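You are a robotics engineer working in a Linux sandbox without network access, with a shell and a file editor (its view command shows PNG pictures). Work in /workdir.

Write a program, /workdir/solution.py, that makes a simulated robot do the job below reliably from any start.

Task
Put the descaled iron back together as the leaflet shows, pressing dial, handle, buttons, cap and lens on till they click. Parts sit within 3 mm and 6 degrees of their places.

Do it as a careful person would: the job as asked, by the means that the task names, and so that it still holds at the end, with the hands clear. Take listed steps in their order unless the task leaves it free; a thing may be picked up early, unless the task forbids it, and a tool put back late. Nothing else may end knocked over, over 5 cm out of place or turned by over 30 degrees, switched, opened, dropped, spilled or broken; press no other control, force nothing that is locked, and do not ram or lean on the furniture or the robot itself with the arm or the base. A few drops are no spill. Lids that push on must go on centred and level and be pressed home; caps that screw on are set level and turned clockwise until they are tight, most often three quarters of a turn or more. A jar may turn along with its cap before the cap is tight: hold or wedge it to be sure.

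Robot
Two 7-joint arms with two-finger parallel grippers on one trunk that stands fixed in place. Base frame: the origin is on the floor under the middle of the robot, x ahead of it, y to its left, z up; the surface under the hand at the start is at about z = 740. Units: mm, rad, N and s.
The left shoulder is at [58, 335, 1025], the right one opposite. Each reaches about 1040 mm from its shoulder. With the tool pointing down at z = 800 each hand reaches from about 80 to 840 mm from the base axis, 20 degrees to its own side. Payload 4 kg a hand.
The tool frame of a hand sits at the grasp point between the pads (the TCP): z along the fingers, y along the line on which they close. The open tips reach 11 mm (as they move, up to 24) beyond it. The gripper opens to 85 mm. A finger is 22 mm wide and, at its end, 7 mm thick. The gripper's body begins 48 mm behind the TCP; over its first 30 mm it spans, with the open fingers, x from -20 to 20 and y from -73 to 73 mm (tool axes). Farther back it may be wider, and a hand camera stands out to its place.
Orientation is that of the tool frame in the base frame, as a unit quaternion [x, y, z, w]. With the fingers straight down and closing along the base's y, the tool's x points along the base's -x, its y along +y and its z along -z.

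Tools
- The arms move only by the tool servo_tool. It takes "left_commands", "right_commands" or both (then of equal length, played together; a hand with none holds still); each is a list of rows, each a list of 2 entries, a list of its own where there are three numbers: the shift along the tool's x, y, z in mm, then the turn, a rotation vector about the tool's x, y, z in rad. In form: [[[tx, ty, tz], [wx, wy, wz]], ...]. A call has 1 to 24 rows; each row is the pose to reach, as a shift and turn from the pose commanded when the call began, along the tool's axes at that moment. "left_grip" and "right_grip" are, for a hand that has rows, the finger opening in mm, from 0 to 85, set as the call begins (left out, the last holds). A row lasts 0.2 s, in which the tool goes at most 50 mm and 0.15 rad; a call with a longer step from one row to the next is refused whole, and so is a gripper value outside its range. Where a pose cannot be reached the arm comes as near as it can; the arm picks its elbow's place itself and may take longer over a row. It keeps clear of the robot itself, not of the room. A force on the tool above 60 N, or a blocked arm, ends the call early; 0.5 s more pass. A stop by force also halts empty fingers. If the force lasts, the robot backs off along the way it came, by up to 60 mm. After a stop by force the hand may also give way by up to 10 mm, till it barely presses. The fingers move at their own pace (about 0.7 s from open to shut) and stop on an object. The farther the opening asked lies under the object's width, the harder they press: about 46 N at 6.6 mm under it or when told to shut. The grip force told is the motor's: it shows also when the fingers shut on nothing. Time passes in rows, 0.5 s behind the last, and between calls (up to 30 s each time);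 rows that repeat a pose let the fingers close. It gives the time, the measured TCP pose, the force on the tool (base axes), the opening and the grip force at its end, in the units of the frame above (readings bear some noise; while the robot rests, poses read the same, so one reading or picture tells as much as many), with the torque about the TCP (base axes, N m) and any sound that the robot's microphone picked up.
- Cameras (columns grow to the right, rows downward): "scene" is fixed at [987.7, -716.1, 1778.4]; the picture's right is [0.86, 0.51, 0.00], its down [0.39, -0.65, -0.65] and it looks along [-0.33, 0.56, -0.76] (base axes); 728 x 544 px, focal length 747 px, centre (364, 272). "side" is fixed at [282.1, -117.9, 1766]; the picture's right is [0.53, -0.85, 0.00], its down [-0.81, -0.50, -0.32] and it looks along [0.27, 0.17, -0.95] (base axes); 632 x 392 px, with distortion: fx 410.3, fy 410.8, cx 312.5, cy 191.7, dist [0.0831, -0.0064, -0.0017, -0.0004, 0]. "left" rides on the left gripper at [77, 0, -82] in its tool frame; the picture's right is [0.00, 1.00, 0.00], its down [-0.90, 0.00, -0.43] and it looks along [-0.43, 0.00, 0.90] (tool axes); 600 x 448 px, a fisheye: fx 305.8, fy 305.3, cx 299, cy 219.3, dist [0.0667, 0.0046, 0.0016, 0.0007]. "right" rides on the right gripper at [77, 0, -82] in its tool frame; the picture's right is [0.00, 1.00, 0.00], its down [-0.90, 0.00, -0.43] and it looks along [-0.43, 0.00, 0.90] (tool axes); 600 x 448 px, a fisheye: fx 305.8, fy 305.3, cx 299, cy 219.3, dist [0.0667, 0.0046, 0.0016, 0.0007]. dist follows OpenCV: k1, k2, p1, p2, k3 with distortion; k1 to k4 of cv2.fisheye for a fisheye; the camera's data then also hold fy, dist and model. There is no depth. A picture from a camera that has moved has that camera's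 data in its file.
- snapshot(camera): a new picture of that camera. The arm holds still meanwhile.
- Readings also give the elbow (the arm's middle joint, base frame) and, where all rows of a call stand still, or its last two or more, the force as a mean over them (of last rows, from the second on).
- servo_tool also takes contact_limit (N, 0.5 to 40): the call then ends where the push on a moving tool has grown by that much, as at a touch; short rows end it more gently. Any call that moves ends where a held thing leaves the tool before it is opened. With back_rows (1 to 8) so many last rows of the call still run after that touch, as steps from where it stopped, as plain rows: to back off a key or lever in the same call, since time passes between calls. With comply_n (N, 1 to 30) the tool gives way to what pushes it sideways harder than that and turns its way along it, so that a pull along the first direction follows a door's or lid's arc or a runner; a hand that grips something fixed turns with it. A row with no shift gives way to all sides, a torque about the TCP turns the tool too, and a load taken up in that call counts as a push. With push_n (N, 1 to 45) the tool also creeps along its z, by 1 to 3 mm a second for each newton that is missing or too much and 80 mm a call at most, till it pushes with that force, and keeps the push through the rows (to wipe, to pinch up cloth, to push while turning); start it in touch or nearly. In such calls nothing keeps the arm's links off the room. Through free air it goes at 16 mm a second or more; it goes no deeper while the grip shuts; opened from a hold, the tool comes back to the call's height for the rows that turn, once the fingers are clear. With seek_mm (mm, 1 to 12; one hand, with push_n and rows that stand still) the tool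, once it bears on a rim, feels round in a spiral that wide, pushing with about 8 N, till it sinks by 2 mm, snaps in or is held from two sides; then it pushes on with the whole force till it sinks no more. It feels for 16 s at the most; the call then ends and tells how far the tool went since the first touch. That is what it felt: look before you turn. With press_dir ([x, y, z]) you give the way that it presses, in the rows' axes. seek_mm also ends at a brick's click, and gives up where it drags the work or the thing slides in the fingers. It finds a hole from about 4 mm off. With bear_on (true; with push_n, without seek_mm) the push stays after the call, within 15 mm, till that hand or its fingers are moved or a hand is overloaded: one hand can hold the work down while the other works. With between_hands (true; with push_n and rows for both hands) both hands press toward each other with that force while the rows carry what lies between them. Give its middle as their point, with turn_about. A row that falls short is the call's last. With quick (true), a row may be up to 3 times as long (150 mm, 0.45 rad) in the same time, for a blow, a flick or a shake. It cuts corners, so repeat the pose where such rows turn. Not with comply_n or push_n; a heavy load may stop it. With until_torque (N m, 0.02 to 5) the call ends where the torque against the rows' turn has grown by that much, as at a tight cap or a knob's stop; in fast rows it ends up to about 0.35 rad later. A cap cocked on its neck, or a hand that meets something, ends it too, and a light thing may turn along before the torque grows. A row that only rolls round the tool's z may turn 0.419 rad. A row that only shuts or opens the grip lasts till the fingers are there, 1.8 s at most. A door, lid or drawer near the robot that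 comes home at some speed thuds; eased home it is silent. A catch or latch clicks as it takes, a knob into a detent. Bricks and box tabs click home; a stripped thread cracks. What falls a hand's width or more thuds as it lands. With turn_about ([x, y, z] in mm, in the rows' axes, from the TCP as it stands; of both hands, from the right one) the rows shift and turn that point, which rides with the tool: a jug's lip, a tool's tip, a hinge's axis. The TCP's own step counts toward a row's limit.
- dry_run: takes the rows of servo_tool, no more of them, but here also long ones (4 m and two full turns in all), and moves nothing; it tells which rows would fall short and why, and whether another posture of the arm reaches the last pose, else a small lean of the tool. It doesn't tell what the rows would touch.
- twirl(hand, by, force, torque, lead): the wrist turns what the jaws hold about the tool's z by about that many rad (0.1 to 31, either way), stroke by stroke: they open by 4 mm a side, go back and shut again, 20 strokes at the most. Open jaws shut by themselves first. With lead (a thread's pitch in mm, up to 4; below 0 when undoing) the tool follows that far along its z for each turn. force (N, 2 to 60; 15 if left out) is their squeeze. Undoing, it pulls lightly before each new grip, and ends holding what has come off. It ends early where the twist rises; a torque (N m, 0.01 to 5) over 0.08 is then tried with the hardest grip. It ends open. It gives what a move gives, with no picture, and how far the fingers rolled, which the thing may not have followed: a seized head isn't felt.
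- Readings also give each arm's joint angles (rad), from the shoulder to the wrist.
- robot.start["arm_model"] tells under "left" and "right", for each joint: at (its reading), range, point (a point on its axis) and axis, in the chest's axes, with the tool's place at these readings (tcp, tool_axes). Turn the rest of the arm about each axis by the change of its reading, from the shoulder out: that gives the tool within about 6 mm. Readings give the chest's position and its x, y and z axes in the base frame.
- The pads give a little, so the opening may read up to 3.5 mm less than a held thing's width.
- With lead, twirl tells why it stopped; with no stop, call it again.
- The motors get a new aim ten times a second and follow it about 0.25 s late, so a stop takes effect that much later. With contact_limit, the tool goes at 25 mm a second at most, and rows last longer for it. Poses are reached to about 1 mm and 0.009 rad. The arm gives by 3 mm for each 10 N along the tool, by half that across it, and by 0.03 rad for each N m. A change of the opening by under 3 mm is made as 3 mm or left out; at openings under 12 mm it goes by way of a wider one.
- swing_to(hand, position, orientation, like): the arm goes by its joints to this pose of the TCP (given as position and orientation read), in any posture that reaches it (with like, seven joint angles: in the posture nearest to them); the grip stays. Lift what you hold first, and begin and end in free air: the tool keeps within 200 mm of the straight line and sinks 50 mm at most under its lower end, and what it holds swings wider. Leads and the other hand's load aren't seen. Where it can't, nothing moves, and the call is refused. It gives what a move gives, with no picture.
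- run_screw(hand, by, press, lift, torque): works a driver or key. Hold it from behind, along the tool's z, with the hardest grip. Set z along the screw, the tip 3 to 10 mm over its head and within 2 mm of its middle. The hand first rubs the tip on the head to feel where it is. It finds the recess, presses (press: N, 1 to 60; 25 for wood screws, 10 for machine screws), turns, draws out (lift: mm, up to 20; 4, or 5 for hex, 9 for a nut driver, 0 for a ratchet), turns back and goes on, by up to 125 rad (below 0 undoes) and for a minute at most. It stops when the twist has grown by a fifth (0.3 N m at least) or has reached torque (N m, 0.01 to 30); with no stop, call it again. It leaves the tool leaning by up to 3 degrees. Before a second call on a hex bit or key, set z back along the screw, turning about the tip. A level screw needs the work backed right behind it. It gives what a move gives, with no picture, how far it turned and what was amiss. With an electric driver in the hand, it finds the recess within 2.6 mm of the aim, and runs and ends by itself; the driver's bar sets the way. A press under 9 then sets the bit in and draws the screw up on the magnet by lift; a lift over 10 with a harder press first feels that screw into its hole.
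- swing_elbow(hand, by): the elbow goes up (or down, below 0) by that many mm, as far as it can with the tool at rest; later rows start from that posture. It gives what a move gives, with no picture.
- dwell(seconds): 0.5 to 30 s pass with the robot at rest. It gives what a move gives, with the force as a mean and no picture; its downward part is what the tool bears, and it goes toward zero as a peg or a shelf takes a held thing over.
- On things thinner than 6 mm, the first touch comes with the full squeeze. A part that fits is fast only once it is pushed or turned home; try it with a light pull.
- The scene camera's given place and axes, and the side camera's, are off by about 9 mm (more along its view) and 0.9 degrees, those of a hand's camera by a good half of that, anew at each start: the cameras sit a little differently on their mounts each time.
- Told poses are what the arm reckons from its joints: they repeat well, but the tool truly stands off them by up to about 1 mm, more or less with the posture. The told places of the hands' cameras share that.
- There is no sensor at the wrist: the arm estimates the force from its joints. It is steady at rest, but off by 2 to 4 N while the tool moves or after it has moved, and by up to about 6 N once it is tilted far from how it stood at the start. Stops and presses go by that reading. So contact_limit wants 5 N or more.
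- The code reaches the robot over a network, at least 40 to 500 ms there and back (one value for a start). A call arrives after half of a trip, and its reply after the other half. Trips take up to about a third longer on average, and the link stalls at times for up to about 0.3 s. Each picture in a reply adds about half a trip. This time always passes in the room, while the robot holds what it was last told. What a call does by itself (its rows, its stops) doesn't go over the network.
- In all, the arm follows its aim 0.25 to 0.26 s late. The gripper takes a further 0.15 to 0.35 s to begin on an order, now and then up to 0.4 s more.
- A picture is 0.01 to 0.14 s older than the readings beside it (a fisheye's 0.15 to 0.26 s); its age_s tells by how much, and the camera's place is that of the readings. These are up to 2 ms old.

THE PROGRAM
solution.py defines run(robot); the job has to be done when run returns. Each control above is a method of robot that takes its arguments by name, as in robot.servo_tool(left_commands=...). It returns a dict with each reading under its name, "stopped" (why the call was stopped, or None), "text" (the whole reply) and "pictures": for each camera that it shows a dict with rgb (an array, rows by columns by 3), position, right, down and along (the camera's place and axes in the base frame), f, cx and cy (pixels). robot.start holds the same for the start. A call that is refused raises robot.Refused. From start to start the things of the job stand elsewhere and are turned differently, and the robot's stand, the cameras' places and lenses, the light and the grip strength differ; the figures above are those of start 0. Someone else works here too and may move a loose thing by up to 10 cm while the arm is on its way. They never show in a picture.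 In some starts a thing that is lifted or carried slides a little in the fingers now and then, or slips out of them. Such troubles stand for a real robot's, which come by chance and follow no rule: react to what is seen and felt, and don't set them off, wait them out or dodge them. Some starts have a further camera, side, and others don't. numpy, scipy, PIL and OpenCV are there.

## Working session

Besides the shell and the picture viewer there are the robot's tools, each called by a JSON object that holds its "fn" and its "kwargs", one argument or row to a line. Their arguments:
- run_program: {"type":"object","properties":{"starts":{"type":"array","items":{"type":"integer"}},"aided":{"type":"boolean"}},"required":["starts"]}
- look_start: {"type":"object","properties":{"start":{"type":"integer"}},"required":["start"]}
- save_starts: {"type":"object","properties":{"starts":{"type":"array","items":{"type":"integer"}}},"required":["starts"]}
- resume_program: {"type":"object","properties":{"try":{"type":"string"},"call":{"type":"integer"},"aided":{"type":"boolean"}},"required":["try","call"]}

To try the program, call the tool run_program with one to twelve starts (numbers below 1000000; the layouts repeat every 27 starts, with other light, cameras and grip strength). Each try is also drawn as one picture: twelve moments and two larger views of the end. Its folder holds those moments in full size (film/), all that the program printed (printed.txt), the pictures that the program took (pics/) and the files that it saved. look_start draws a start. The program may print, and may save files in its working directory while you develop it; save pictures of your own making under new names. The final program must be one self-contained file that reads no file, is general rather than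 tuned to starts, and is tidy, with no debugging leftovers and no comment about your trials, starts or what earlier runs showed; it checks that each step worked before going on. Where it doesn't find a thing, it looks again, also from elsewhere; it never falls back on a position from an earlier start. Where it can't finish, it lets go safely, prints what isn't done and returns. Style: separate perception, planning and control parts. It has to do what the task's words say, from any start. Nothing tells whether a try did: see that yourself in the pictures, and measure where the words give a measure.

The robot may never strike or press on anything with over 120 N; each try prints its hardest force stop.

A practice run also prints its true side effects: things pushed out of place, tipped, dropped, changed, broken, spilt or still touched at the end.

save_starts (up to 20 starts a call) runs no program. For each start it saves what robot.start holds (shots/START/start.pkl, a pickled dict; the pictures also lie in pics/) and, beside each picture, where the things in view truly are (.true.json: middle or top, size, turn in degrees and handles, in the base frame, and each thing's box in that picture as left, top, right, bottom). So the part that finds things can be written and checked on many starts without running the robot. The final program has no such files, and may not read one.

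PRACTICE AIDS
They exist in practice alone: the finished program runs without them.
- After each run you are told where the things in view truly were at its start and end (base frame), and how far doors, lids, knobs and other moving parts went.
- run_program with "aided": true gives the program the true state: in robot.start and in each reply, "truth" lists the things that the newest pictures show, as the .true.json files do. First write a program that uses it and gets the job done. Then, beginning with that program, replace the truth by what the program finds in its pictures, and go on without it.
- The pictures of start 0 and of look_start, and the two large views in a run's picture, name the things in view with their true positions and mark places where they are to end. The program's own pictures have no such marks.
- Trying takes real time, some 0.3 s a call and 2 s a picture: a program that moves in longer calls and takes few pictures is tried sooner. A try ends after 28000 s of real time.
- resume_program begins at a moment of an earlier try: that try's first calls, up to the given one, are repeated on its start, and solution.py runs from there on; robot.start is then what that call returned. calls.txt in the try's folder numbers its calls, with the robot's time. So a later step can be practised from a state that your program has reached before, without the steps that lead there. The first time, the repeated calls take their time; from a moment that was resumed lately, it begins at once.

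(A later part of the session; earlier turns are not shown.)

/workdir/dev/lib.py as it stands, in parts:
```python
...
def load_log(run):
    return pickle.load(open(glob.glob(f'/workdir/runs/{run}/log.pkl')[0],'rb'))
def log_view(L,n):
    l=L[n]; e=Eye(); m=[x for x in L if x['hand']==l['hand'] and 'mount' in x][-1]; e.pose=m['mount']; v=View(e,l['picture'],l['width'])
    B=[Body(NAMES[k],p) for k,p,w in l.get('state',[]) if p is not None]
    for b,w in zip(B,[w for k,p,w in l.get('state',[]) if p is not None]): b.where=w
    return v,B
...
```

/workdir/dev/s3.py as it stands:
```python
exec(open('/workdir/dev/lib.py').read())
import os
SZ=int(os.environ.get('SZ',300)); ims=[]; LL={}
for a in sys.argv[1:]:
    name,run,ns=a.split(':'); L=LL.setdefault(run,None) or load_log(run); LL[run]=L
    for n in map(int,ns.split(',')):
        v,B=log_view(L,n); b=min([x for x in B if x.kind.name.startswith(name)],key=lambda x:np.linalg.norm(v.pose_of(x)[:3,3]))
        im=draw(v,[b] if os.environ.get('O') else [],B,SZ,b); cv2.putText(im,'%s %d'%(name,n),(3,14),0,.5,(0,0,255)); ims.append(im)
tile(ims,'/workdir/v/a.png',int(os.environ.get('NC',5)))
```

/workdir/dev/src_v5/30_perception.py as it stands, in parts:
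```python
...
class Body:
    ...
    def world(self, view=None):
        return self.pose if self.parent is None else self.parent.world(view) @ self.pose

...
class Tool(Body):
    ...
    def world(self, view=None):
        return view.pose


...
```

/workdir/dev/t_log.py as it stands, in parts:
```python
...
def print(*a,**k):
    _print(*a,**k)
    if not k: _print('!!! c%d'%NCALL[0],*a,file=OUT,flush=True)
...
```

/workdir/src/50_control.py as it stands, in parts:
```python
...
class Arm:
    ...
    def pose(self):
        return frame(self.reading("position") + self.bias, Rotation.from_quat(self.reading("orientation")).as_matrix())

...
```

View /workdir/start0/pics/000_scene.png

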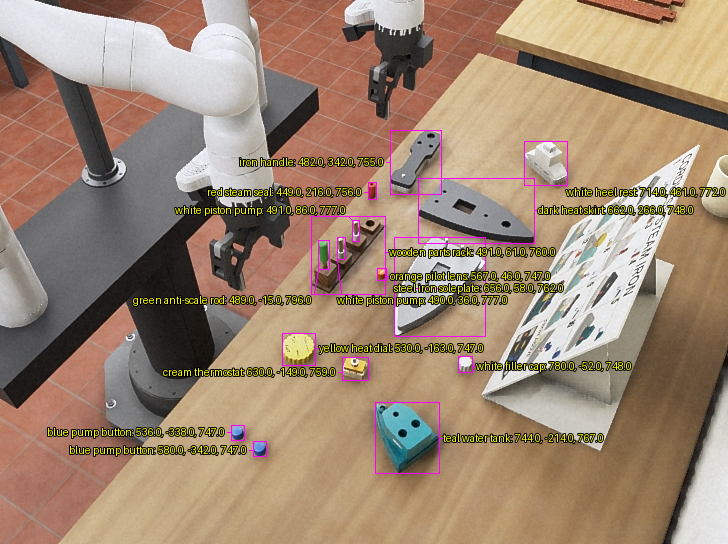

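```bash
cd /workdir; SZ=200 NC=8 python3 dev/s3.py cap:030_start3:61,62,63,64,77,78,79,80 cap:030_start0:59,60,61,62 button:030_start2:16,17,18,19,37,38,39,40 button:030_start0:79,80,81,109,110,111,112,101,102,103,104 lens:030_start3:33,34,35,36 dial:029_start3:81,82,83,84; grep -h INSPECT runs/030_*/log.txt runs/029_*/log.txt | cut -c1-170 | head -100
```

```text
  INSPECT cap#1 -> cap#1 views [16, 17, 18] [737.  -70.8 740. ] yaw89 [([738, -70, 751], [736.0, 766.0], 179.0, 90)] t168
  INSPECT cap#1 -> cap#1 views [36, 37, 38] [737.2 -70.6 740. ] yaw-92 [([738, -70, 751], [736.0, 766.0], 179.0, 90)] t366
  INSPECT cap#1 -> cap#1 views [43, 44, 45, 46] [560.   -9.2 740. ] yaw-135 [([559, -8, 751], [737.0, 765.0], -44.0, 90)] t441
  INSPECT cap#1 -> cap#1 views [51, 52, 53, 54] [560.1  -9.5 740. ] yaw45 [([560, -9, 751], [736.0, 766.0], 135.0, 90)] t510
  INSPECT cap -> cap#2 views [59, 60, 61, 62] [557.7 -13.4 740. ] yaw0 [([558, -12, 748], [740.0, 756.0], -59.0, 0)] t596
  INSPECT cap#1 -> cap#1 views [67, 68, 69, 70] [560.4  -6.3 740. ] yaw-86 [([561, -8, 751], [738.0, 765.0], -1.0, 90)] t690
  INSPECT cap -> cap views [75, 76, 77, 78] [558.8 -10.5 740. ] yaw0 [([559, -9, 748], [740.0, 756.0], -72.0, 0)] t770
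  INSPECT button#2 -> button#2 views [79, 80, 81] [ 592.  -224.1  740. ] yaw0 [([580, -342, 747], [740.0, 755.0], -123.0, 0), ([593, -223, 747], [740.0, 755.0], -71.0, 18
  INSPECT button#1 -> button#1 views [86, 87, 88] [ 588.8 -219.4  740. ] yaw1 [([580, -342, 747], [740.0, 755.0], -123.0, 0), ([589, -218, 749], [736.0, 761.0], 91.0, 90)
  INSPECT button#1 -> button#1 views [93, 94, 95, 96] [530.2 -39.7 740. ] yaw180 [([580, -342, 747], [740.0, 755.0], -123.0, 0), ([530, -38, 749], [736.0, 761.0], -90.0, 
  INSPECT button#1 -> button#1 views [101, 102, 103, 104] [528.  -39.3 740. ] yaw0 [([580, -342, 747], [740.0, 755.0], -123.0, 0), ([528, -39, 749], [736.0, 761.0], -90.0
  INSPECT button -> button#2 views [109, 110, 111, 112] [535.1 -50.  740. ] yaw0 [([580, -342, 747], [740.0, 755.0], -123.0, 0), ([536, -50, 747], [740.0, 755.0], 53.0, 1
  INSPECT button#1 -> button views [117, 118, 119, 120] [514.9 -86.5 740. ] yaw0 [([580, -342, 747], [740.0, 755.0], -123.0, 0), ([515, -86, 747], [740.0, 755.0], -151.0,
  INSPECT lens#1 -> lens#1 views [16, 17, 18] [ 555.7 -271.2  740. ] yaw-74 [([555, -272, 748], [737.0, 759.0], 16.0, 90)] t147
  INSPECT cap#1 -> cap#1 views [39, 40] [ 800.2 -183.6  740. ] yaw-79 [([799, -182, 751], [738.0, 764.0], -168.0, 90)] t355
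  INSPECT cap#1 -> cap#1 views [51, 52, 53, 54] [ 800.5 -183.7  740. ] yaw-78 [([799, -182, 751], [738.0, 764.0], -168.0, 90)] t501
  INSPECT lens#1 -> lens#1 views [] [ 862.3 -205.4  740. ] yaw37 [([861, -205, 748], [737.0, 759.0], -53.0, 90)] t570
  INSPECT lens#1 -> lens#1 views [] [ 860.7 -205.9  740. ] yaw-144 [([859, -205, 748], [737.0, 759.0], -54.0, 90)] t727
  INSPECT lens -> lens views [84, 85] [ 858.8 -206.5  740. ] yaw0 [([858, -204, 747], [740.0, 754.0], 86.0, 0)] t824
  INSPECT button -> button views [86, 87, 88, 89] [ 463.1 -167.8  740. ] yaw0 [([464, -166, 747], [740.0, 755.0], 169.0, 0), ([621, -248, 747], [740.0, 755.0], 149.0, 0)]
  INSPECT dial -> dial views [90, 91, 92] [ 529.5 -280.4  740. ] yaw0 [([529, -278, 747], [740.0, 755.0], 15.0, 0)] t912
  INSPECT thermostat#2 -> thermostat#2 views [93, 94, 95, 96] [ 773.7 -514.5  740. ] yaw-66 [([773, -513, 753], [739.0, 766.0], 24.0, 90)] t963
  INSPECT thermostat#2 -> thermostat#2 views [101, 102, 103, 104] [529.8 -68.3 740. ] yaw90 [([529, -66, 753], [739.0, 766.0], 180.0, 90)] t1073
  INSPECT thermostat#2 -> thermostat#2 views [109, 110, 111, 112] [529.3 -69.3 740. ] yaw90 [([529, -67, 753], [739.0, 766.0], -180.0, 90)] t1170
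  INSPECT thermostat#2 -> thermostat#2 views [117, 118, 119, 120] [529.5 -67.7 740. ] yaw90 [([529, -66, 753], [739.0, 766.0], 180.0, 90)] t1266
  INSPECT thermostat#2 -> thermostat#2 views [125, 126, 127, 128] [529.3 -68.8 740. ] yaw91 [([529, -67, 753], [739.0, 766.0], -179.0, 90)] t1365
  INSPECT thermostat#2 -> thermostat#2 views [133, 134, 135, 136] [530.  -67.3 740. ] yaw90 [([530, -65, 753], [739.0, 766.0], -180.0, 90)] t1458
  INSPECT thermostat#2 -> thermostat#2 views [151, 152, 153, 154] [528.4 -68.7 740. ] yaw91 [([528, -67, 753], [739.0, 766.0], -179.0, 90)] t1658
  INSPECT thermostat#2 -> thermostat#2 views [159, 160, 161, 162] [529.8 -66.8 740. ] yaw90 [([530, -65, 753], [739.0, 766.0], -180.0, 90)] t1750
  INSPECT thermostat#2 -> thermostat#2 views [167, 168, 169, 170] [528.  -68.8 740. ] yaw92 [([527, -67, 753], [739.0, 766.0], -178.0, 90)] t1846
  INSPECT thermostat#2 -> thermostat#2 views [175, 176, 177, 178] [530.  -66.1 740. ] yaw91 [([529, -64, 753], [739.0, 766.0], -180.0, 90)] t1941
  INSPECT thermostat#2 -> thermostat#2 views [183, 184, 185, 186] [527.3 -68.1 740. ] yaw92 [([527, -66, 753], [739.0, 766.0], -179.0, 90)] t2035
  INSPECT thermostat#2 -> thermostat#2 views [191, 192, 193, 194] [529.3 -66.4 740. ] yaw91 [([529, -64, 753], [739.0, 766.0], -179.0, 90)] t2130
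  INSPECT heel rest -> heel rest views [209, 210, 211, 212] [681.  261.5 740. ] yaw1 [([682, 262, 772], [740.0, 805.0], -179.0, 0)] t2317
  INSPECT seal#1 -> seal#1 views [64, 65, 66, 67] [530.3 -69.8 740. ] yaw-91 [([530, -69, 747], [737.0, 758.0], 179.0, 90)] t693
  INSPECT seal -> seal views [72, 73, 74, 75] [529.4 -69.6 740. ] yaw0 [([528, -68, 756], [740.0, 772.0], 7.0, 0)] t776
  INSPECT button#1 -> button#2 views [16, 17, 18, 19] [ 537.  -129.7  740. ] yaw0 [([465, -171, 747], [740.0, 755.0], -144.0, 0), ([561, -130, 773], [761.0, 786.0], 90.0,
  INSPECT button#2 -> button views [37, 38, 39, 40] [ 534.9 -129.6  740. ] yaw0 [([465, -171, 747], [740.0, 755.0], -144.0, 0), ([561, -130, 773], [761.0, 786.0], 90.0, 9
  INSPECT thermostat#1 -> thermostat#1 views [41, 42, 43] [ 532.1 -250.5  740. ] yaw90 [([481, -284, 759], [740.0, 778.0], 66.0, 0)] t459
  INSPECT thermostat -> thermostat views [48, 49, 50] [ 529.5 -248.1  740. ] yaw-88 [([481, -284, 759], [740.0, 778.0], 66.0, 0)] t549
  INSPECT seal#1 -> seal#1 views [51] [830.7 -26.5 740. ] yaw95 [([577, -37, 756], [740.0, 772.0], -139.0, 0)] t565
  INSPECT seal -> seal views [70, 71, 72] [493.5 536.4 740. ] yaw0 [([577, -37, 756], [740.0, 772.0], -139.0, 0)] t793
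  INSPECT lens#2 -> lens#2 views [33, 34, 35, 36] [648.7 -79.4 740. ] yaw0 [([650, -78, 747], [740.0, 754.0], -113.0, 180)] t317
  INSPECT lens#1 -> lens#1 views [41, 42, 43, 44] [649.2 -70.3 740. ] yaw92 [([650, -69, 748], [737.0, 759.0], -179.0, 90)] t396
  INSPECT lens -> lens views [49, 50, 51, 52] [647.  -70.8 740. ] yaw-90 [([648, -70, 747], [740.0, 754.0], -33.0, 0)] t478
  INSPECT cap#1 -> cap#1 views [53, 54, 55, 56] [ 520.3 -123.7  740. ] yaw47 [([521, -123, 751], [736.0, 766.0], -44.0, 90)] t515
  INSPECT cap -> cap#2 views [61, 62, 63, 64] [ 531.1 -131.4  740. ] yaw0 [([532, -131, 748], [740.0, 756.0], 95.0, 0)] t597
  INSPECT cap#1 -> cap#1 views [69, 70, 71, 72] [ 532.2 -127.   740. ] yaw-130 [([533, -126, 751], [736.0, 766.0], 139.0, 90)] t679
  INSPECT cap -> cap#2 views [77, 78, 79, 80] [ 528.7 -131.3  740. ] yaw0 [([530, -131, 748], [740.0, 756.0], 97.0, 0)] t761
  INSPECT cap#1 -> cap#2 views [85, 86, 87, 88] [ 544.1 -108.8  740. ] yaw0 [([545, -108, 748], [740.0, 756.0], 91.0, 0)] t843
  INSPECT cap#1 -> cap#1 views [93, 94, 95, 96] [532.7 -96.4 740. ] yaw-136 [([533, -96, 751], [736.0, 766.0], -45.0, 90)] t934
  INSPECT cap#2 -> cap#2 views [111, 112, 113, 114] [527.8 -99.3 740. ] yaw0 [([529, -99, 748], [740.0, 756.0], -53.0, 0)] t1110
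  INSPECT cap#1 -> cap#1 views [119, 120, 121, 122] [ 529.6 -101.7  740. ] yaw-136 [([530, -102, 751], [736.0, 766.0], 134.0, 90)] t1198
  INSPECT cap -> cap#2 views [127, 128, 129, 130] [ 530.  -102.9  740. ] yaw0 [([531, -103, 748], [740.0, 756.0], 113.0, 0)] t1278
  INSPECT cap#1 -> cap#1 views [135, 136, 137, 138] [ 523.5 -105.9  740. ] yaw43 [([524, -105, 751], [736.0, 767.0], -48.0, 90)] t1365
  INSPECT cap -> cap#2 views [143, 144, 145, 146] [ 529.6 -104.9  740. ] yaw0 [([530, -105, 748], [740.0, 756.0], 114.0, 0)] t1447
  INSPECT cap#1 -> cap#2 views [151, 152, 153, 154] [544.  -81.5 740. ] yaw0 [([545, -81, 748], [740.0, 756.0], 118.0, 0)] t1527
  INSPECT pump#1 -> pump#1 views [169, 170, 171, 172] [620.7  19.9 740. ] yaw134 [([621, 20, 746], [739.0, 754.0], -136.0, 90), ([487, 13, 777], [746.0, 808.0], -105.0, 0
  INSPECT pump -> pump views [177, 178, 179, 180] [620.8  21.4 740. ] yaw0 [([621, 20, 771], [740.0, 802.0], -149.0, 0), ([487, 13, 777], [746.0, 808.0], -105.0, 0)] t178
  INSPECT seal#1 -> seal#1 views [37, 38, 39, 40] [588.2  -9.7 740. ] yaw90 [([589, -8, 747], [737.0, 758.0], 0.0, 90)] t367
  INSPECT seal#1 -> seal#1 views [42, 43, 44, 45] [561.2 -38.3 740. ] yaw-135 [([560, -40, 747], [737.0, 758.0], -46.0, 90)] t377
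  INSPECT pump#1 -> pump#1 views [33, 34, 35, 36] [559.6 -10.5 740. ] yaw-89 [([559, -9, 746], [737.0, 755.0], -180.0, 90), ([486, 14, 777], [746.0, 808.0], -92.0, 0)] t3
  INSPECT pump -> pump views [41, 42, 43, 44] [560.8  -9.5 740. ] yaw0 [([560, -8, 771], [740.0, 802.0], 63.0, 0), ([486, 14, 777], [746.0, 808.0], -92.0, 0)] t461
  INSPECT cap#1 -> cap#1 views [45, 46, 47, 48] [562.6  50.2 740. ] yaw89 [([563, 51, 751], [736.0, 766.0], -1.0, 90)] t501
  INSPECT cap#1 -> cap#1 views [59, 60, 61, 62] [562.6  50.3 740. ] yaw89 [([563, 51, 751], [736.0, 766.0], -1.0, 90)] t636
  INSPECT lens -> lens views [73, 74, 75, 76] [554.6  30.5 740. ] yaw0 [([556, 31, 747], [740.0, 754.0], 56.0, 0)] t772
  INSPECT rod#1 -> rod#1 views [40, 41, 42, 43] [616.5 -41.8 740. ] yaw-136 [([616, -42, 748], [737.0, 759.0], 135.0, 90)] t441
  INSPECT button -> button views [49, 50, 51, 52] [517.5 217.8 740. ] yaw0 [([465, -171, 747], [740.0, 755.0], -144.0, 0), ([516, 217, 747], [740.0, 755.0], 53.0, 0)] t53
  INSPECT lens#1 -> lens#1 views [41, 42, 43, 44] [590.3 -10.6 740. ] yaw91 [([591, -10, 748], [737.0, 759.0], -179.0, 90)] t410
  INSPECT lens#1 -> lens#1 views [55, 56, 57, 58] [590.3 -10.5 740. ] yaw91 [([591, -10, 748], [737.0, 759.0], -179.0, 90)] t540
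  INSPECT heel rest#1 -> heel rest#1 views [69, 70, 71, 72] [647.6 -10.8 740. ] yaw-135 [([648, -11, 758], [736.0, 779.0], -131.0, 94)] t667
  INSPECT heel rest -> heel rest views [77, 78, 79, 80] [649.9 -40.5 740. ] yaw-45 [([651, -40, 772], [740.0, 805.0], 135.0, 0)] t762
  INSPECT dial#2 -> dial#2 views [81, 82, 83, 84] [529.3 -71.3 740. ] yaw0 [([530, -71, 747], [740.0, 755.0], -169.0, 180)] t824
  INSPECT dial#1 -> dial#1 views [89, 90, 91, 92] [529.2 -71.9 740. ] yaw45 [([531, -71, 766], [729.0, 804.0], 135.0, 90)] t904
  INSPECT dial -> dial views [97, 98, 99, 100] [530.1 -67.6 740. ] yaw0 [([531, -67, 747], [740.0, 755.0], -86.0, 0)] t980
```

View /workdir/v/a.png

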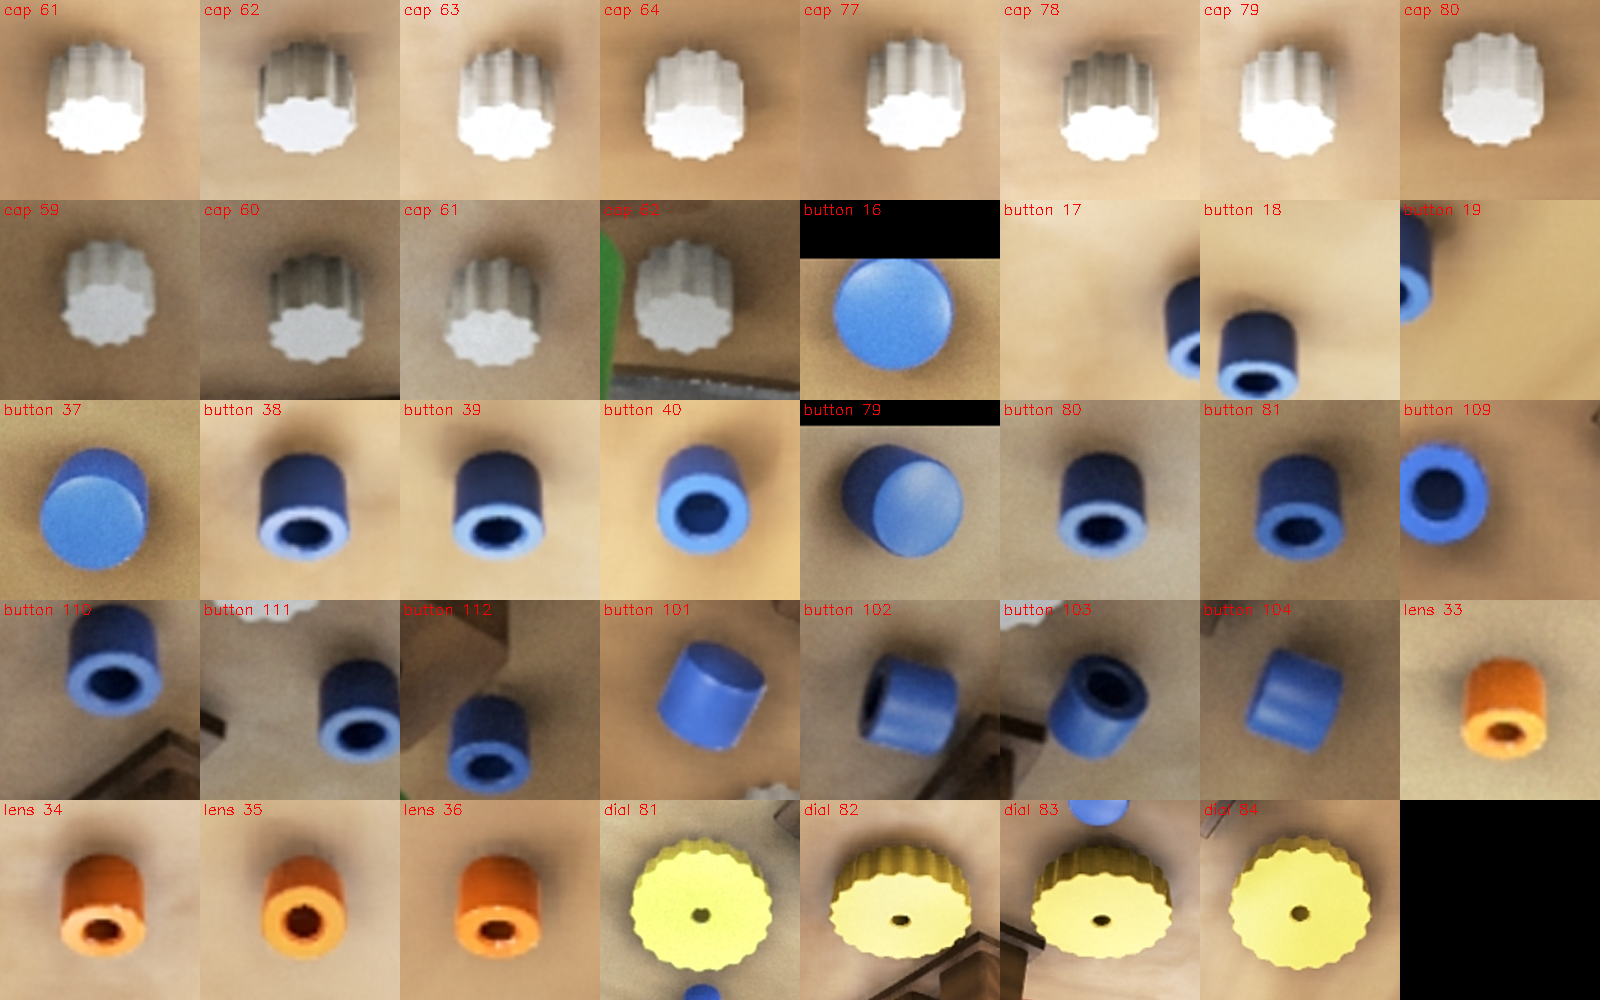

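```bash
cd /workdir; cat > dev/s4.py <<'E'
exec(open('/workdir/dev/lib.py').read())
L=load_log('027_start4')
for n,l in enumerate(L):
    for t in l['truth'] or ():
        if t['name'].endswith('cap') and t.get('tilt',0)>100 and 'state' in l:
            v,B=log_view(L,n); d=np.linalg.norm(v.eye.world(v)[:3,3]-t['centre'])
            if d<230: print(n,t['centre'],int(d),end='; ')
E
python3 dev/s4.py;  SZ=200 NC=8 python3 dev/s3.py cap:030_start3:53,54,55,56,69,70,71,72,93,94,95,96 cap:030_start0:43,44,45,46,67,68,69,70 cap:029_start11:45,46,47,48 lens:030_start3:41,42,43,44 lens:029_start3:41,42,43,44 dial:029_start3:89,90,91,92 button:030_start0:93,94,95,96
```

```text
130 [498.0, -394.0, 793.0] 120; 131 [568.0, -16.0, 902.0] 120; 132 [587.0, 27.0, 822.0] 120; 133 [571.0, -16.0, 901.0] 119; 134 [586.0, 27.0, 821.0] 119; 135 [571.0, -17.0, 900.0] 119; 136 [587.0, 26.0, 822.0] 119; 137 [585.0, 25.0, 812.0] 137; 149 [586.0, 25.0, 812.0] 145; 150 [586.0, 26.0, 856.0] 122; 151 [570.0, -16.0, 901.0] 122; 152 [588.0, 27.0, 822.0] 122; 153 [572.0, -18.0, 902.0] 122; 154 [587.0, 26.0, 822.0] 121; 155 [572.0, -16.0, 902.0] 121; 156 [587.0, 26.0, 821.0] 121; 157 [494.0, -393.0, 776.0] 119; 169 [498.0, -392.0, 748.0] 145; 170 [499.0, -392.0, 792.0] 122; 171 [575.0, -16.0, 902.0] 121; 172 [590.0, 28.0, 822.0] 121; 173 [574.0, -15.0, 901.0] 121; 174 [589.0, 27.0, 821.0] 121; 175 [572.0, -15.0, 901.0] 120; 176 [587.0, 28.0, 821.0] 120; 177 [497.0, -389.0, 775.0] 119; 189 [498.0, -389.0, 748.0] 144; 190 [497.0, -389.0, 793.0] 121; 191 [575.0, -17.0, 901.0] 120; 192 [591.0, 29.0, 823.0] 120; 193 [588.0, 27.0, 812.0] 137; 205 [588.0, 27.0, 812.0] 144; 206 [589.0, 27.0, 857.0] 121; 207 [574.0, -14.0, 902.0] 121; 208 [590.0, 29.0, 822.0] 120; 209 [575.0, -16.0, 901.0] 121; 210 [589.0, 27.0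, 821.0] 121; 211 [576.0, -16.0, 902.0] 120; 212 [588.0, 29.0, 821.0] 120; 213 [497.0, -386.0, 773.0] 119; 
```

View /workdir/v/a.png

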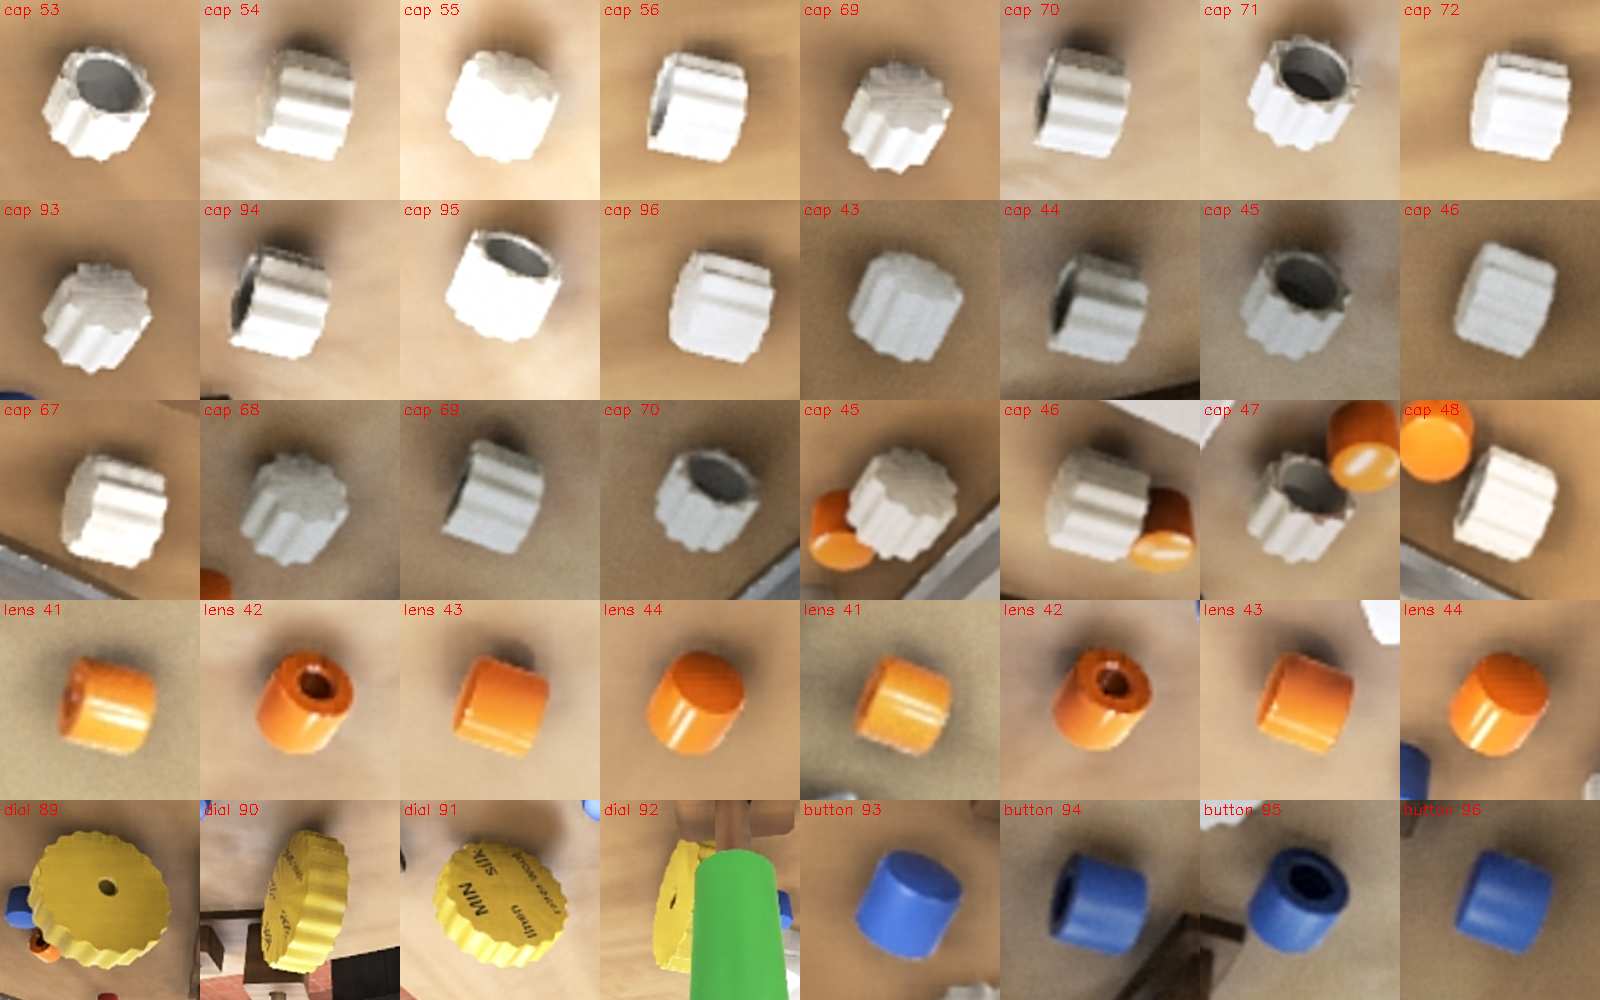

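```bash
cd /workdir; cat dev/r1.py; grep -n -B12 -A6 "something lies under" runs/030_start10/log.txt | cut -c1-200 | head -90; grep -n "SET DOWN\|^##\|INSPECT\|!!!" runs/030_start11/log.txt | cut -c1-150 | head -60
```

```text
exec(open('/workdir/dev/lib.py').read())
run=sys.argv[2] if len(sys.argv)>2 else '027_start5'
j=job_at(run,min(pickle.load(open(f'/workdir/runs/{run}/ckpt.pkl','rb')))); b=j.bench; rng=np.random.default_rng(int(sys.argv[1]))
class Done(Exception): pass
def jump(hand,A,B):
    W=route(hand,A,B,np.zeros((0,3)),j.tall_things); Q=np.array([joint_angles(hand,w) for w in W]); return abs(np.diff(Q,axis=0)).max(),abs(Q[:,6]).max()
def pick(part,plan):
    j.plan=plan; j.A=shifted(part.pose@plan.source_turn@plan.grasp,z=45); j.mis=part.kind.righted.shape is part.kind.shape; part.kind,j.ch=righting(part.kind); return None
def set_down(arm,pose,early=0): j.B=shifted(pose@j.ch@j.plan.grasp,z=25); j.pose=pose
def set_aside(arm): set_down(arm,shifted(b.first(RACK).pose,z=60)@j.plan.goal_turn)
j.pick,j.set_down,j.set_aside=pick,set_down,set_aside
for name,rests in RESTS.items():
    for kind in rests[1:]:
        part=b.first(rests[0]); keep=(part.kind,part.pose,part.parent); out=[]
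        for k in range(4):
            part.kind=kind; part.put(None); S=b.free_stands(kind,part,(500,0)); part.put(S[rng.integers(len(S))]@level(0,0,0,rng.uniform(-.4,.4))); t0=time.time(); o='(%d,%d) L%d'%(*part.pose[:2,3],len(plan_looks(part.pose,b.placed())))
            for n in range(3):
                try: j.right(part)
                except Setback: o+=' NONE'; break
                h=j.plan.hand; park=frame((450,520*SIDE[h],TABLE+250),pointing_down(np.pi*SIDE[h])); J=np.max([jump(h,park,j.A),jump(h,j.A,j.B),jump(h,j.B,park)],0)
                o+=' %sc%.0f t%.0f j%.1f q%.1f'%('M'*j.mis,j.plan.cost,np.degrees(np.arcsin(-j.A[2,0])),*J); part.put(j.pose)
                if not j.mis: break
            out.append(o+' %ds'%(time.time()-t0))
        part.kind=keep[0]; part.put(*keep[1:]); print(name,'%.0f'%kind.shape.height,' | '.join(out),flush=True)
11-    c51 r w15.5 miss [0.6 2.  2.5] z14.9 F [ 1 -2  0]  
12-  INSPECT lens#1 -> lens#1 views [16, 17, 18] [ 555.7 -271.2  740. ] yaw-74 [([555, -272, 748], [737.0, 759.0], 16.0, 90)] t147
13-## lens#1 right cost26 tilt25 early12 c65 t147
14-  track lens [19] True [-0.   0.4  0.  -0.  -0.  -4.7] sup86
15-  track lens [19, 20] True [ 0.  -0.1  0.2  0.  -0.  -1.2] sup67
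16-    c72 r 7.0 w30.0 miss [-0.6  0.1 -0.2] z-0.2 F [1 0 0]  
17-    c73 r w15.5 miss [-0.7  0.1 -0.1] z-0.1 F [1 0 0]  
18-  held 21 [-0.5  0.4  0.   0.1  0.   0.4] sup75 w 15.5
19-  SET DOWN lens [ 530. -220.]
20-  held 22 [ 0.2  0.1  0.  -0.1 -0.  -0.3] sup65 w 15.5
21-    c81 r 7.0 w15.5 miss [-0.3  1.4  3.6] z15.6 F [ 1  0 -3]  
22-    c82 r w15.5 miss [-0.5  1.4  3.4] z19.0 F [ 0  0 -3]  
23:!!! c82 knock something lies under the lens
24-    c85 r w15.5 miss [-0.4  1.4  3.8] z22.7 F [ 1  0 -3]  
25-  SET DOWN lens [ 556.1 -271.1]
26-  held 23 [ 0.2 -0.1  0.   0.  -0.   0. ] sup78 w 15.5
27-    c89 r 7.0 w15.5 miss [-0.2  0.5 17.4] z9.4 F [ 0 -1 -2]  T
28-  SET DOWN lens [ 560. -250.]
29-  held 24 [ 0.1 -0.   0.  -0.1  0.  -0.2] sup72 w 15.5
--
99-    c195 r 7.0 w15.5 miss [-0.3  3.5 18.9] z10.9 F [ 0 -2  1]  T
100-Traceback (most recent call last):
101-  File "solution.py", line 1999, in assemble
102-    parts.append(part); knock(j,part,n) if n else drop(j,part)
103-                        ~~~~~^^^^^^^^^^
104-  File "solution.py", line 1983, in knock
105-    arm=j.pick(part,plan); j.set_down(arm,goal.pose@plan.goal_turn,plan.early)
106-                           ~~~~~~~~~~^^^^^^^^^^^^^^^^^^^^^^^^^^^^^^^^^^^^^^^^^
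107-  File "solution.py", line 1878, in g
108-    st=after(self,None,*a); r=f(self,*a,**k); after(self,[st,r],*a); return r
109-                              ~^^^^^^^^^^^^^
110-  File "solution.py", line 1537, in set_down
111:    raise Setback(f"something lies under the {arm.load.kind.name}")
112:<run_path>.Setback: something lies under the lens
113-
114-During handling of the above exception, another exception occurred:
115-
116-Traceback (most recent call last):
117-  File "solution.py", line 1952, in run
118-    try: _run(Spy(robot))
2:## cap right cost1 tilt-14 early0 c33 t71
10:## lens right cost3 tilt-21 early0 c47 t128
18:## button right cost0 tilt-0 early0 c60 t148
26:## dial right cost0 tilt-0 early0 c73 t167
34:## thermostat right cost4 tilt-21 early0 c86 t187
40:!!! c95 knock the right arm stopped in row 2 (right hand): the held thing left the tool; the commanded pose is now the measured one
41:## heel rest left cost0 tilt-0 early0 c97 t208
51:  INSPECT cap#1 -> cap#1 views [39, 40] [ 800.2 -183.6  740. ] yaw-79 [([799, -182, 751], [738.0, 764.0], -168.0, 90)] t355
52:!!! c150 up no hand can right the cap
54:  INSPECT cap#1 -> cap#1 views [51, 52, 53, 54] [ 800.5 -183.7  740. ] yaw-78 [([799, -182, 751], [738.0, 764.0], -168.0, 90)] t501
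55:!!! c200 up no hand can right the cap
57:  INSPECT lens#1 -> lens#1 views [] [ 862.3 -205.4  740. ] yaw37 [([861, -205, 748], [737.0, 759.0], -53.0, 90)] t570
58:## lens#1 right cost31 tilt-42 early0 c233 t570
64:  SET DOWN lens [530. -10.]
67:!!! c250 up something lies under the lens
68:  SET DOWN lens [ 860.3 -207.5]
72:  INSPECT lens#1 -> lens#1 views [] [ 860.7 -205.9  740. ] yaw-144 [([859, -205, 748], [737.0, 759.0], -54.0, 90)] t727
73:## lens#1 right cost27 tilt30 early8 c291 t727
79:  SET DOWN lens [ 860.3 -207.5]
82:  INSPECT lens -> lens views [84, 85] [ 858.8 -206.5  740. ] yaw0 [([858, -204, 747], [740.0, 754.0], 86.0, 0)] t824
83:  INSPECT button -> button views [86, 87, 88, 89] [ 463.1 -167.8  740. ] yaw0 [([464, -166, 747], [740.0, 755.0], 169.0, 0), ([621, -248, 747], [74
84:  INSPECT dial -> dial views [90, 91, 92] [ 529.5 -280.4  740. ] yaw0 [([529, -278, 747], [740.0, 755.0], 15.0, 0)] t912
85:  INSPECT thermostat#2 -> thermostat#2 views [93, 94, 95, 96] [ 773.7 -514.5  740. ] yaw-66 [([773, -513, 753], [739.0, 766.0], 24.0, 90)] t963
86:## thermostat#2 right cost5 tilt-21 early0 c368 t963
92:  SET DOWN thermostat [530. -70.]
95:  INSPECT thermostat#2 -> thermostat#2 views [101, 102, 103, 104] [529.8 -68.3 740. ] yaw90 [([529, -66, 753], [739.0, 766.0], 180.0, 90)] t1073
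96:## thermostat#2 right cost2 tilt7 early0 c408 t1073
102:  SET DOWN thermostat [530. -70.]
105:  INSPECT thermostat#2 -> thermostat#2 views [109, 110, 111, 112] [529.3 -69.3 740. ] yaw90 [([529, -67, 753], [739.0, 766.0], -180.0, 90)] t1170
106:## thermostat#2 right cost1 tilt7 early0 c445 t1170
112:  SET DOWN thermostat [529.9 -68.2]
115:  INSPECT thermostat#2 -> thermostat#2 views [117, 118, 119, 120] [529.5 -67.7 740. ] yaw90 [([529, -66, 753], [739.0, 766.0], 180.0, 90)] t1266
116:## thermostat#2 right cost1 tilt7 early0 c482 t1266
122:  SET DOWN thermostat [529.3 -69.3]
125:  INSPECT thermostat#2 -> thermostat#2 views [125, 126, 127, 128] [529.3 -68.8 740. ] yaw91 [([529, -67, 753], [739.0, 766.0], -179.0, 90)] t1365
126:## thermostat#2 right cost1 tilt7 early0 c519 t1365
132:  SET DOWN thermostat [529.6 -67.8]
135:  INSPECT thermostat#2 -> thermostat#2 views [133, 134, 135, 136] [530.  -67.3 740. ] yaw90 [([530, -65, 753], [739.0, 766.0], -180.0, 90)] t1458
136:## thermostat#2 right cost1 tilt7 early0 c556 t1458
142:  SET DOWN thermostat [529.3 -68.8]
145:!!! c574 up the thermostat does not stay upright
148:  INSPECT thermostat#2 -> thermostat#2 views [151, 152, 153, 154] [528.4 -68.7 740. ] yaw91 [([528, -67, 753], [739.0, 766.0], -179.0, 90)] t1658
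149:## thermostat#2 right cost1 tilt7 early0 c629 t1658
155:  SET DOWN thermostat [530.1 -67.2]
158:  INSPECT thermostat#2 -> thermostat#2 views [159, 160, 161, 162] [529.8 -66.8 740. ] yaw90 [([530, -65, 753], [739.0, 766.0], -180.0, 90)] t1750
159:## thermostat#2 right cost1 tilt7 early0 c666 t1750
165:  SET DOWN thermostat [528.9 -68.6]
168:  INSPECT thermostat#2 -> thermostat#2 views [167, 168, 169, 170] [528.  -68.8 740. ] yaw92 [([527, -67, 753], [739.0, 766.0], -178.0, 90)] t1846
169:## thermostat#2 right cost1 tilt7 early0 c703 t1846
175:  SET DOWN thermostat [530.1 -66.5]
178:  INSPECT thermostat#2 -> thermostat#2 views [175, 176, 177, 178] [530.  -66.1 740. ] yaw91 [([529, -64, 753], [739.0, 766.0], -180.0, 90)] t1941
179:## thermostat#2 right cost1 tilt7 early0 c740 t1941
185:  SET DOWN thermostat [528.1 -68.6]
188:  INSPECT thermostat#2 -> thermostat#2 views [183, 184, 185, 186] [527.3 -68.1 740. ] yaw92 [([527, -66, 753], [739.0, 766.0], -179.0, 90)] t2035
189:## thermostat#2 right cost1 tilt7 early0 c777 t2035
195:  SET DOWN thermostat [530.  -66.2]
198:  INSPECT thermostat#2 -> thermostat#2 views [191, 192, 193, 194] [529.3 -66.4 740. ] yaw91 [([529, -64, 753], [739.0, 766.0], -179.0, 90)] t2130
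199:## thermostat#2 right cost2 tilt7 early0 c814 t2130
205:  SET DOWN thermostat [527.  -68.3]
208:!!! c832 up the thermostat does not stay upright
```

```bash
cd /workdir; sed -n 1,12p runs/030_start10/log.txt | cut -c1-200;  sed -n 25,50p runs/030_start10/log.txt | cut -c1-200; sed -n 57,82p runs/030_start11/log.txt | cut -c1-200;  O=1 SZ=260 NC=6 python3 dev/s3.py lens:030_start10:20,21,22,23,24,25; python3 - <<'E'
exec(open('/workdir/dev/lib.py').read())
L=load_log('030_start10')
for n in (19,20,21,22,23,24):
    v,B=log_view(L,n); t=[t for t in L[n]['truth'] if t['name'].endswith('lens')][0]; b=[b for b in B if b.kind.name=='lens'][0]
    print(n,v.pose[:3,3],v.pose[:3,2],v.pose[:3,0],t['centre'],t['foot_top_z'],t.get('tilt'),b.pose[:3,3],b.pose[:3,2])
ims=[cv2.imread('/workdir/v/a.png')]; 
a=np.hstack([(L[n]['picture']['rgb'][:,:,::-1]) for n in (22,23,24)]); a=cv2.resize(a,(1560,388)); cv2.imwrite('/workdir/v/a.png',np.vstack([ims[0],a]))
E
```

```text
STOCK [0, 11] 117s dial 522,-96/0 skir 699,309/-10 sole 660,82/94 hand 515,388/-78 leaf 851,168/0 tank 756,-126/111 heel 649,462/-89 rack 544,13/-85 seal 466,256/0 butt 632,-104/0 butt 460,143/0 ther 
## lens right cost22 tilt35 early10 c33 t59
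  track lens [12] True [1.3 0.7 0.  0.1 0.  0. ] sup88
  track lens [12, 13] True [-0.3  0.2  0.7  0.1  0.  -0. ] sup84
    c41 r 7.0 w30.4 miss [-0.9  1.2 -0.8] z-0.8 F [1 0 2]  
    c42 r w15.5 miss [-1.   1.2 -0.9] z-0.9 F [1 0 2]  
  held 14 [ 0.4  0.2  0.6  0.1 96.9  0.1] sup78 w 15.5
  SET DOWN lens [ 560. -250.]
  held 15 [ -0.5   0.2  -1.2   0.1 -31.8  -0.2] sup84 w 15.5
    c50 r 7.0 w15.5 miss [0.4 1.9 2.4] z12.4 F [ 1 -2  0]  
    c51 r w15.5 miss [0.6 2.  2.5] z14.9 F [ 1 -2  0]  
  INSPECT lens#1 -> lens#1 views [16, 17, 18] [ 555.7 -271.2  740. ] yaw-74 [([555, -272, 748], [737.0, 759.0], 16.0, 90)] t147
  SET DOWN lens [ 556.1 -271.1]
  held 23 [ 0.2 -0.1  0.   0.  -0.   0. ] sup78 w 15.5
    c89 r 7.0 w15.5 miss [-0.2  0.5 17.4] z9.4 F [ 0 -1 -2]  T
  SET DOWN lens [ 560. -250.]
  held 24 [ 0.1 -0.   0.  -0.1  0.  -0.2] sup72 w 15.5
    c93 r 7.0 w15.5 miss [-0.3 -0.1 18.3] z10.3 F [ 0  1 -2]  T
  SET DOWN lens [ 530. -250.]
  held 25 [ 0.1 -0.2  0.  -0.1  0.  -0.3] sup71 w 15.5
    c97 r 7.0 w15.5 miss [-0.9 -0.2 19. ] z11.0 F [ 2  0 -3]  T
  SET DOWN lens [ 560. -220.]
  held 26 [0.1 0.1 0.  0.  0.  0. ] sup62 w 15.5
    c101 r 7.0 w15.5 miss [ 0.1  0.6 19.2] z11.2 F [ 0  0 -2]  T
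  SET DOWN lens [ 530. -220.]
  held 27 [-0.1 -0.   0.   0.   0.   0. ] sup72 w 15.5
    c105 r 7.0 w15.5 miss [ 0.1  0.  19.1] z11.1 F [ 2  0 -2]  T
  SET DOWN lens [ 500. -250.]
  held 28 [-0.1 -0.   0.   0.   0.   0.1] sup93 w 15.5
    c109 r 7.0 w15.5 miss [-0.6 -0.3 19. ] z11.0 F [ 2  1 -3]  T
  SET DOWN lens [ 590. -220.]
  held 29 [ 0.1  0.2 -0.   0.   0.   0. ] sup72 w 15.5
    c114 r 7.0 w15.5 miss [ 0.3  0.1 19.2] z11.2 F [ 0 -1  0]  T
  SET DOWN lens [ 500. -220.]
  held 30 [-0.1 -0.1  0.  -0.1 -0.  -0.3] sup91 w 15.5
    c119 r 7.0 w15.5 miss [-1.2  0.1 18.9] z10.9 F [ 1  0 -3]  T
  SET DOWN lens [ 560. -190.]
  held 31 [ 0.1  0.   0.  -0.  -0.  -0. ] sup66 w 15.5
  INSPECT lens#1 -> lens#1 views [] [ 862.3 -205.4  740. ] yaw37 [([861, -205, 748], [737.0, 759.0], -53.0, 90)] t570
## lens#1 right cost31 tilt-42 early0 c233 t570
  track lens [65] True [-2.9 -0.3  0.   0.  -0.  -3.4] sup74
  track lens [65, 66] True [ 0.  -0.1  0.1 -0.  -0.2  0.4] sup65
    c241 r 7.0 w29.9 miss [ 0.1  0.4 -0.2] z-0.2 F [ 1  3 -2]  
    c242 r w15.5 miss [ 0.1  0.4 -0.1] z-0.1 F [ 0  2 -2]  
  held 67 [ 1.6  0.  -2.1 -0.  32.  -2.2] sup100 w 15.5
  SET DOWN lens [530. -10.]
  held 68 [-0.2 -0.1 -5.5 -0.1 -9.3  1. ] sup99 w 15.5
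    c250 r 7.0 w15.5 miss [-0.2 -0.2 15.1] z7.1 F [0 1 0]  T
!!! c250 up something lies under the lens
  SET DOWN lens [ 860.3 -207.5]
  held 69 [0.3 0.  3.9 0.  5.9 0.1] sup100 w 15.5
    c257 r 7.0 w15.5 miss [ 0.   0.2 11.9] z3.9 F [ 1  1 -2]  T
STOCK [70, 79] 76s dial 529,-280/0 skir 676,164/0 sole 630,-43/-98 hand 454,309/-122 leaf 843,64/-6 tank 620,-467/-154 heel 680,261/0 rack 483,-38/-91 seal 564,254/0 butt 462,-167/0 butt 621,-250/0 th
  INSPECT lens#1 -> lens#1 views [] [ 860.7 -205.9  740. ] yaw-144 [([859, -205, 748], [737.0, 759.0], -54.0, 90)] t727
## lens#1 right cost27 tilt30 early8 c291 t727
  track lens [80] True [ 0.2  0.7  0.  -0.   0.   6.6] sup78
  track lens [80, 81] True [ 0.8 -0.1  1.5  0.  -0.   0.2] sup80
    c300 r 7.0 w29.9 miss [-0.  -0.3  0.5] z0.5 F [-1  1  0]  
    c301 r w15.5 miss [ 0.3 -0.1  1.5] z1.5 F [ 0  1 -1]  
  held 82 [0.2 0.1 0.  0.1 0.  0.2] sup96 w 15.5
  SET DOWN lens [ 860.3 -207.5]
  held 83 [-0.1 -0.   0.  -0.   0.  -0.1] sup97 w 15.5
    c310 r 7.0 w15.5 miss [-0.2  0.5  0.1] z8.1 F [ 0  3 -2]  
  INSPECT lens -> lens views [84, 85] [ 858.8 -206.5  740. ] yaw0 [([858, -204, 747], [740.0, 754.0], 86.0, 0)] t824
19 [ 552.79 -263.67  886.56] [ 0.12 -0.41 -0.9 ] [-0.25  0.87 -0.43] [555.0, -272.0, 748.0] [737.0, 759.0] 90 [ 556.16 -271.05  740.  ] [-0.  0.  1.]
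20 [ 553.58 -265.3   792.87] [ 0.11 -0.41 -0.9 ] [-0.24  0.87 -0.43] [555.0, -272.0, 748.0] [737.0, 759.0] 90 [ 556.11 -271.08  740.16] [-0.  0.  1.]
21 [ 553.68 -265.41  811.49] [ 0.11 -0.41 -0.9 ] [-0.24  0.87 -0.43] [554.0, -272.0, 793.0] [781.0, 804.0] 90 [ 557.33 -277.12  792.64] [-0.27  0.96  0.  ]
22 [ 537.28 -235.52  783.41] [-0.45  0.78 -0.42] [-0.21  0.37  0.91] [527.0, -221.0, 777.0] [770.0, 784.0] 180 [ 528.27 -218.71  771.31] [-0. -0.  1.]
23 [ 560.31 -287.66  783.53] [-0.24  0.87 -0.42] [-0.11  0.41  0.91] [555.0, -271.0, 777.0] [770.0, 784.0] 179 [ 555.68 -269.02  771.52] [ 0. -0.  1.]
24 [ 568.47 -265.95  778.28] [-0.45  0.78 -0.43] [-0.22  0.37  0.9 ] [558.0, -251.0, 772.0] [765.0, 779.0] 179 [ 559.21 -249.13  766.19] [-0.  0.  1.]
```

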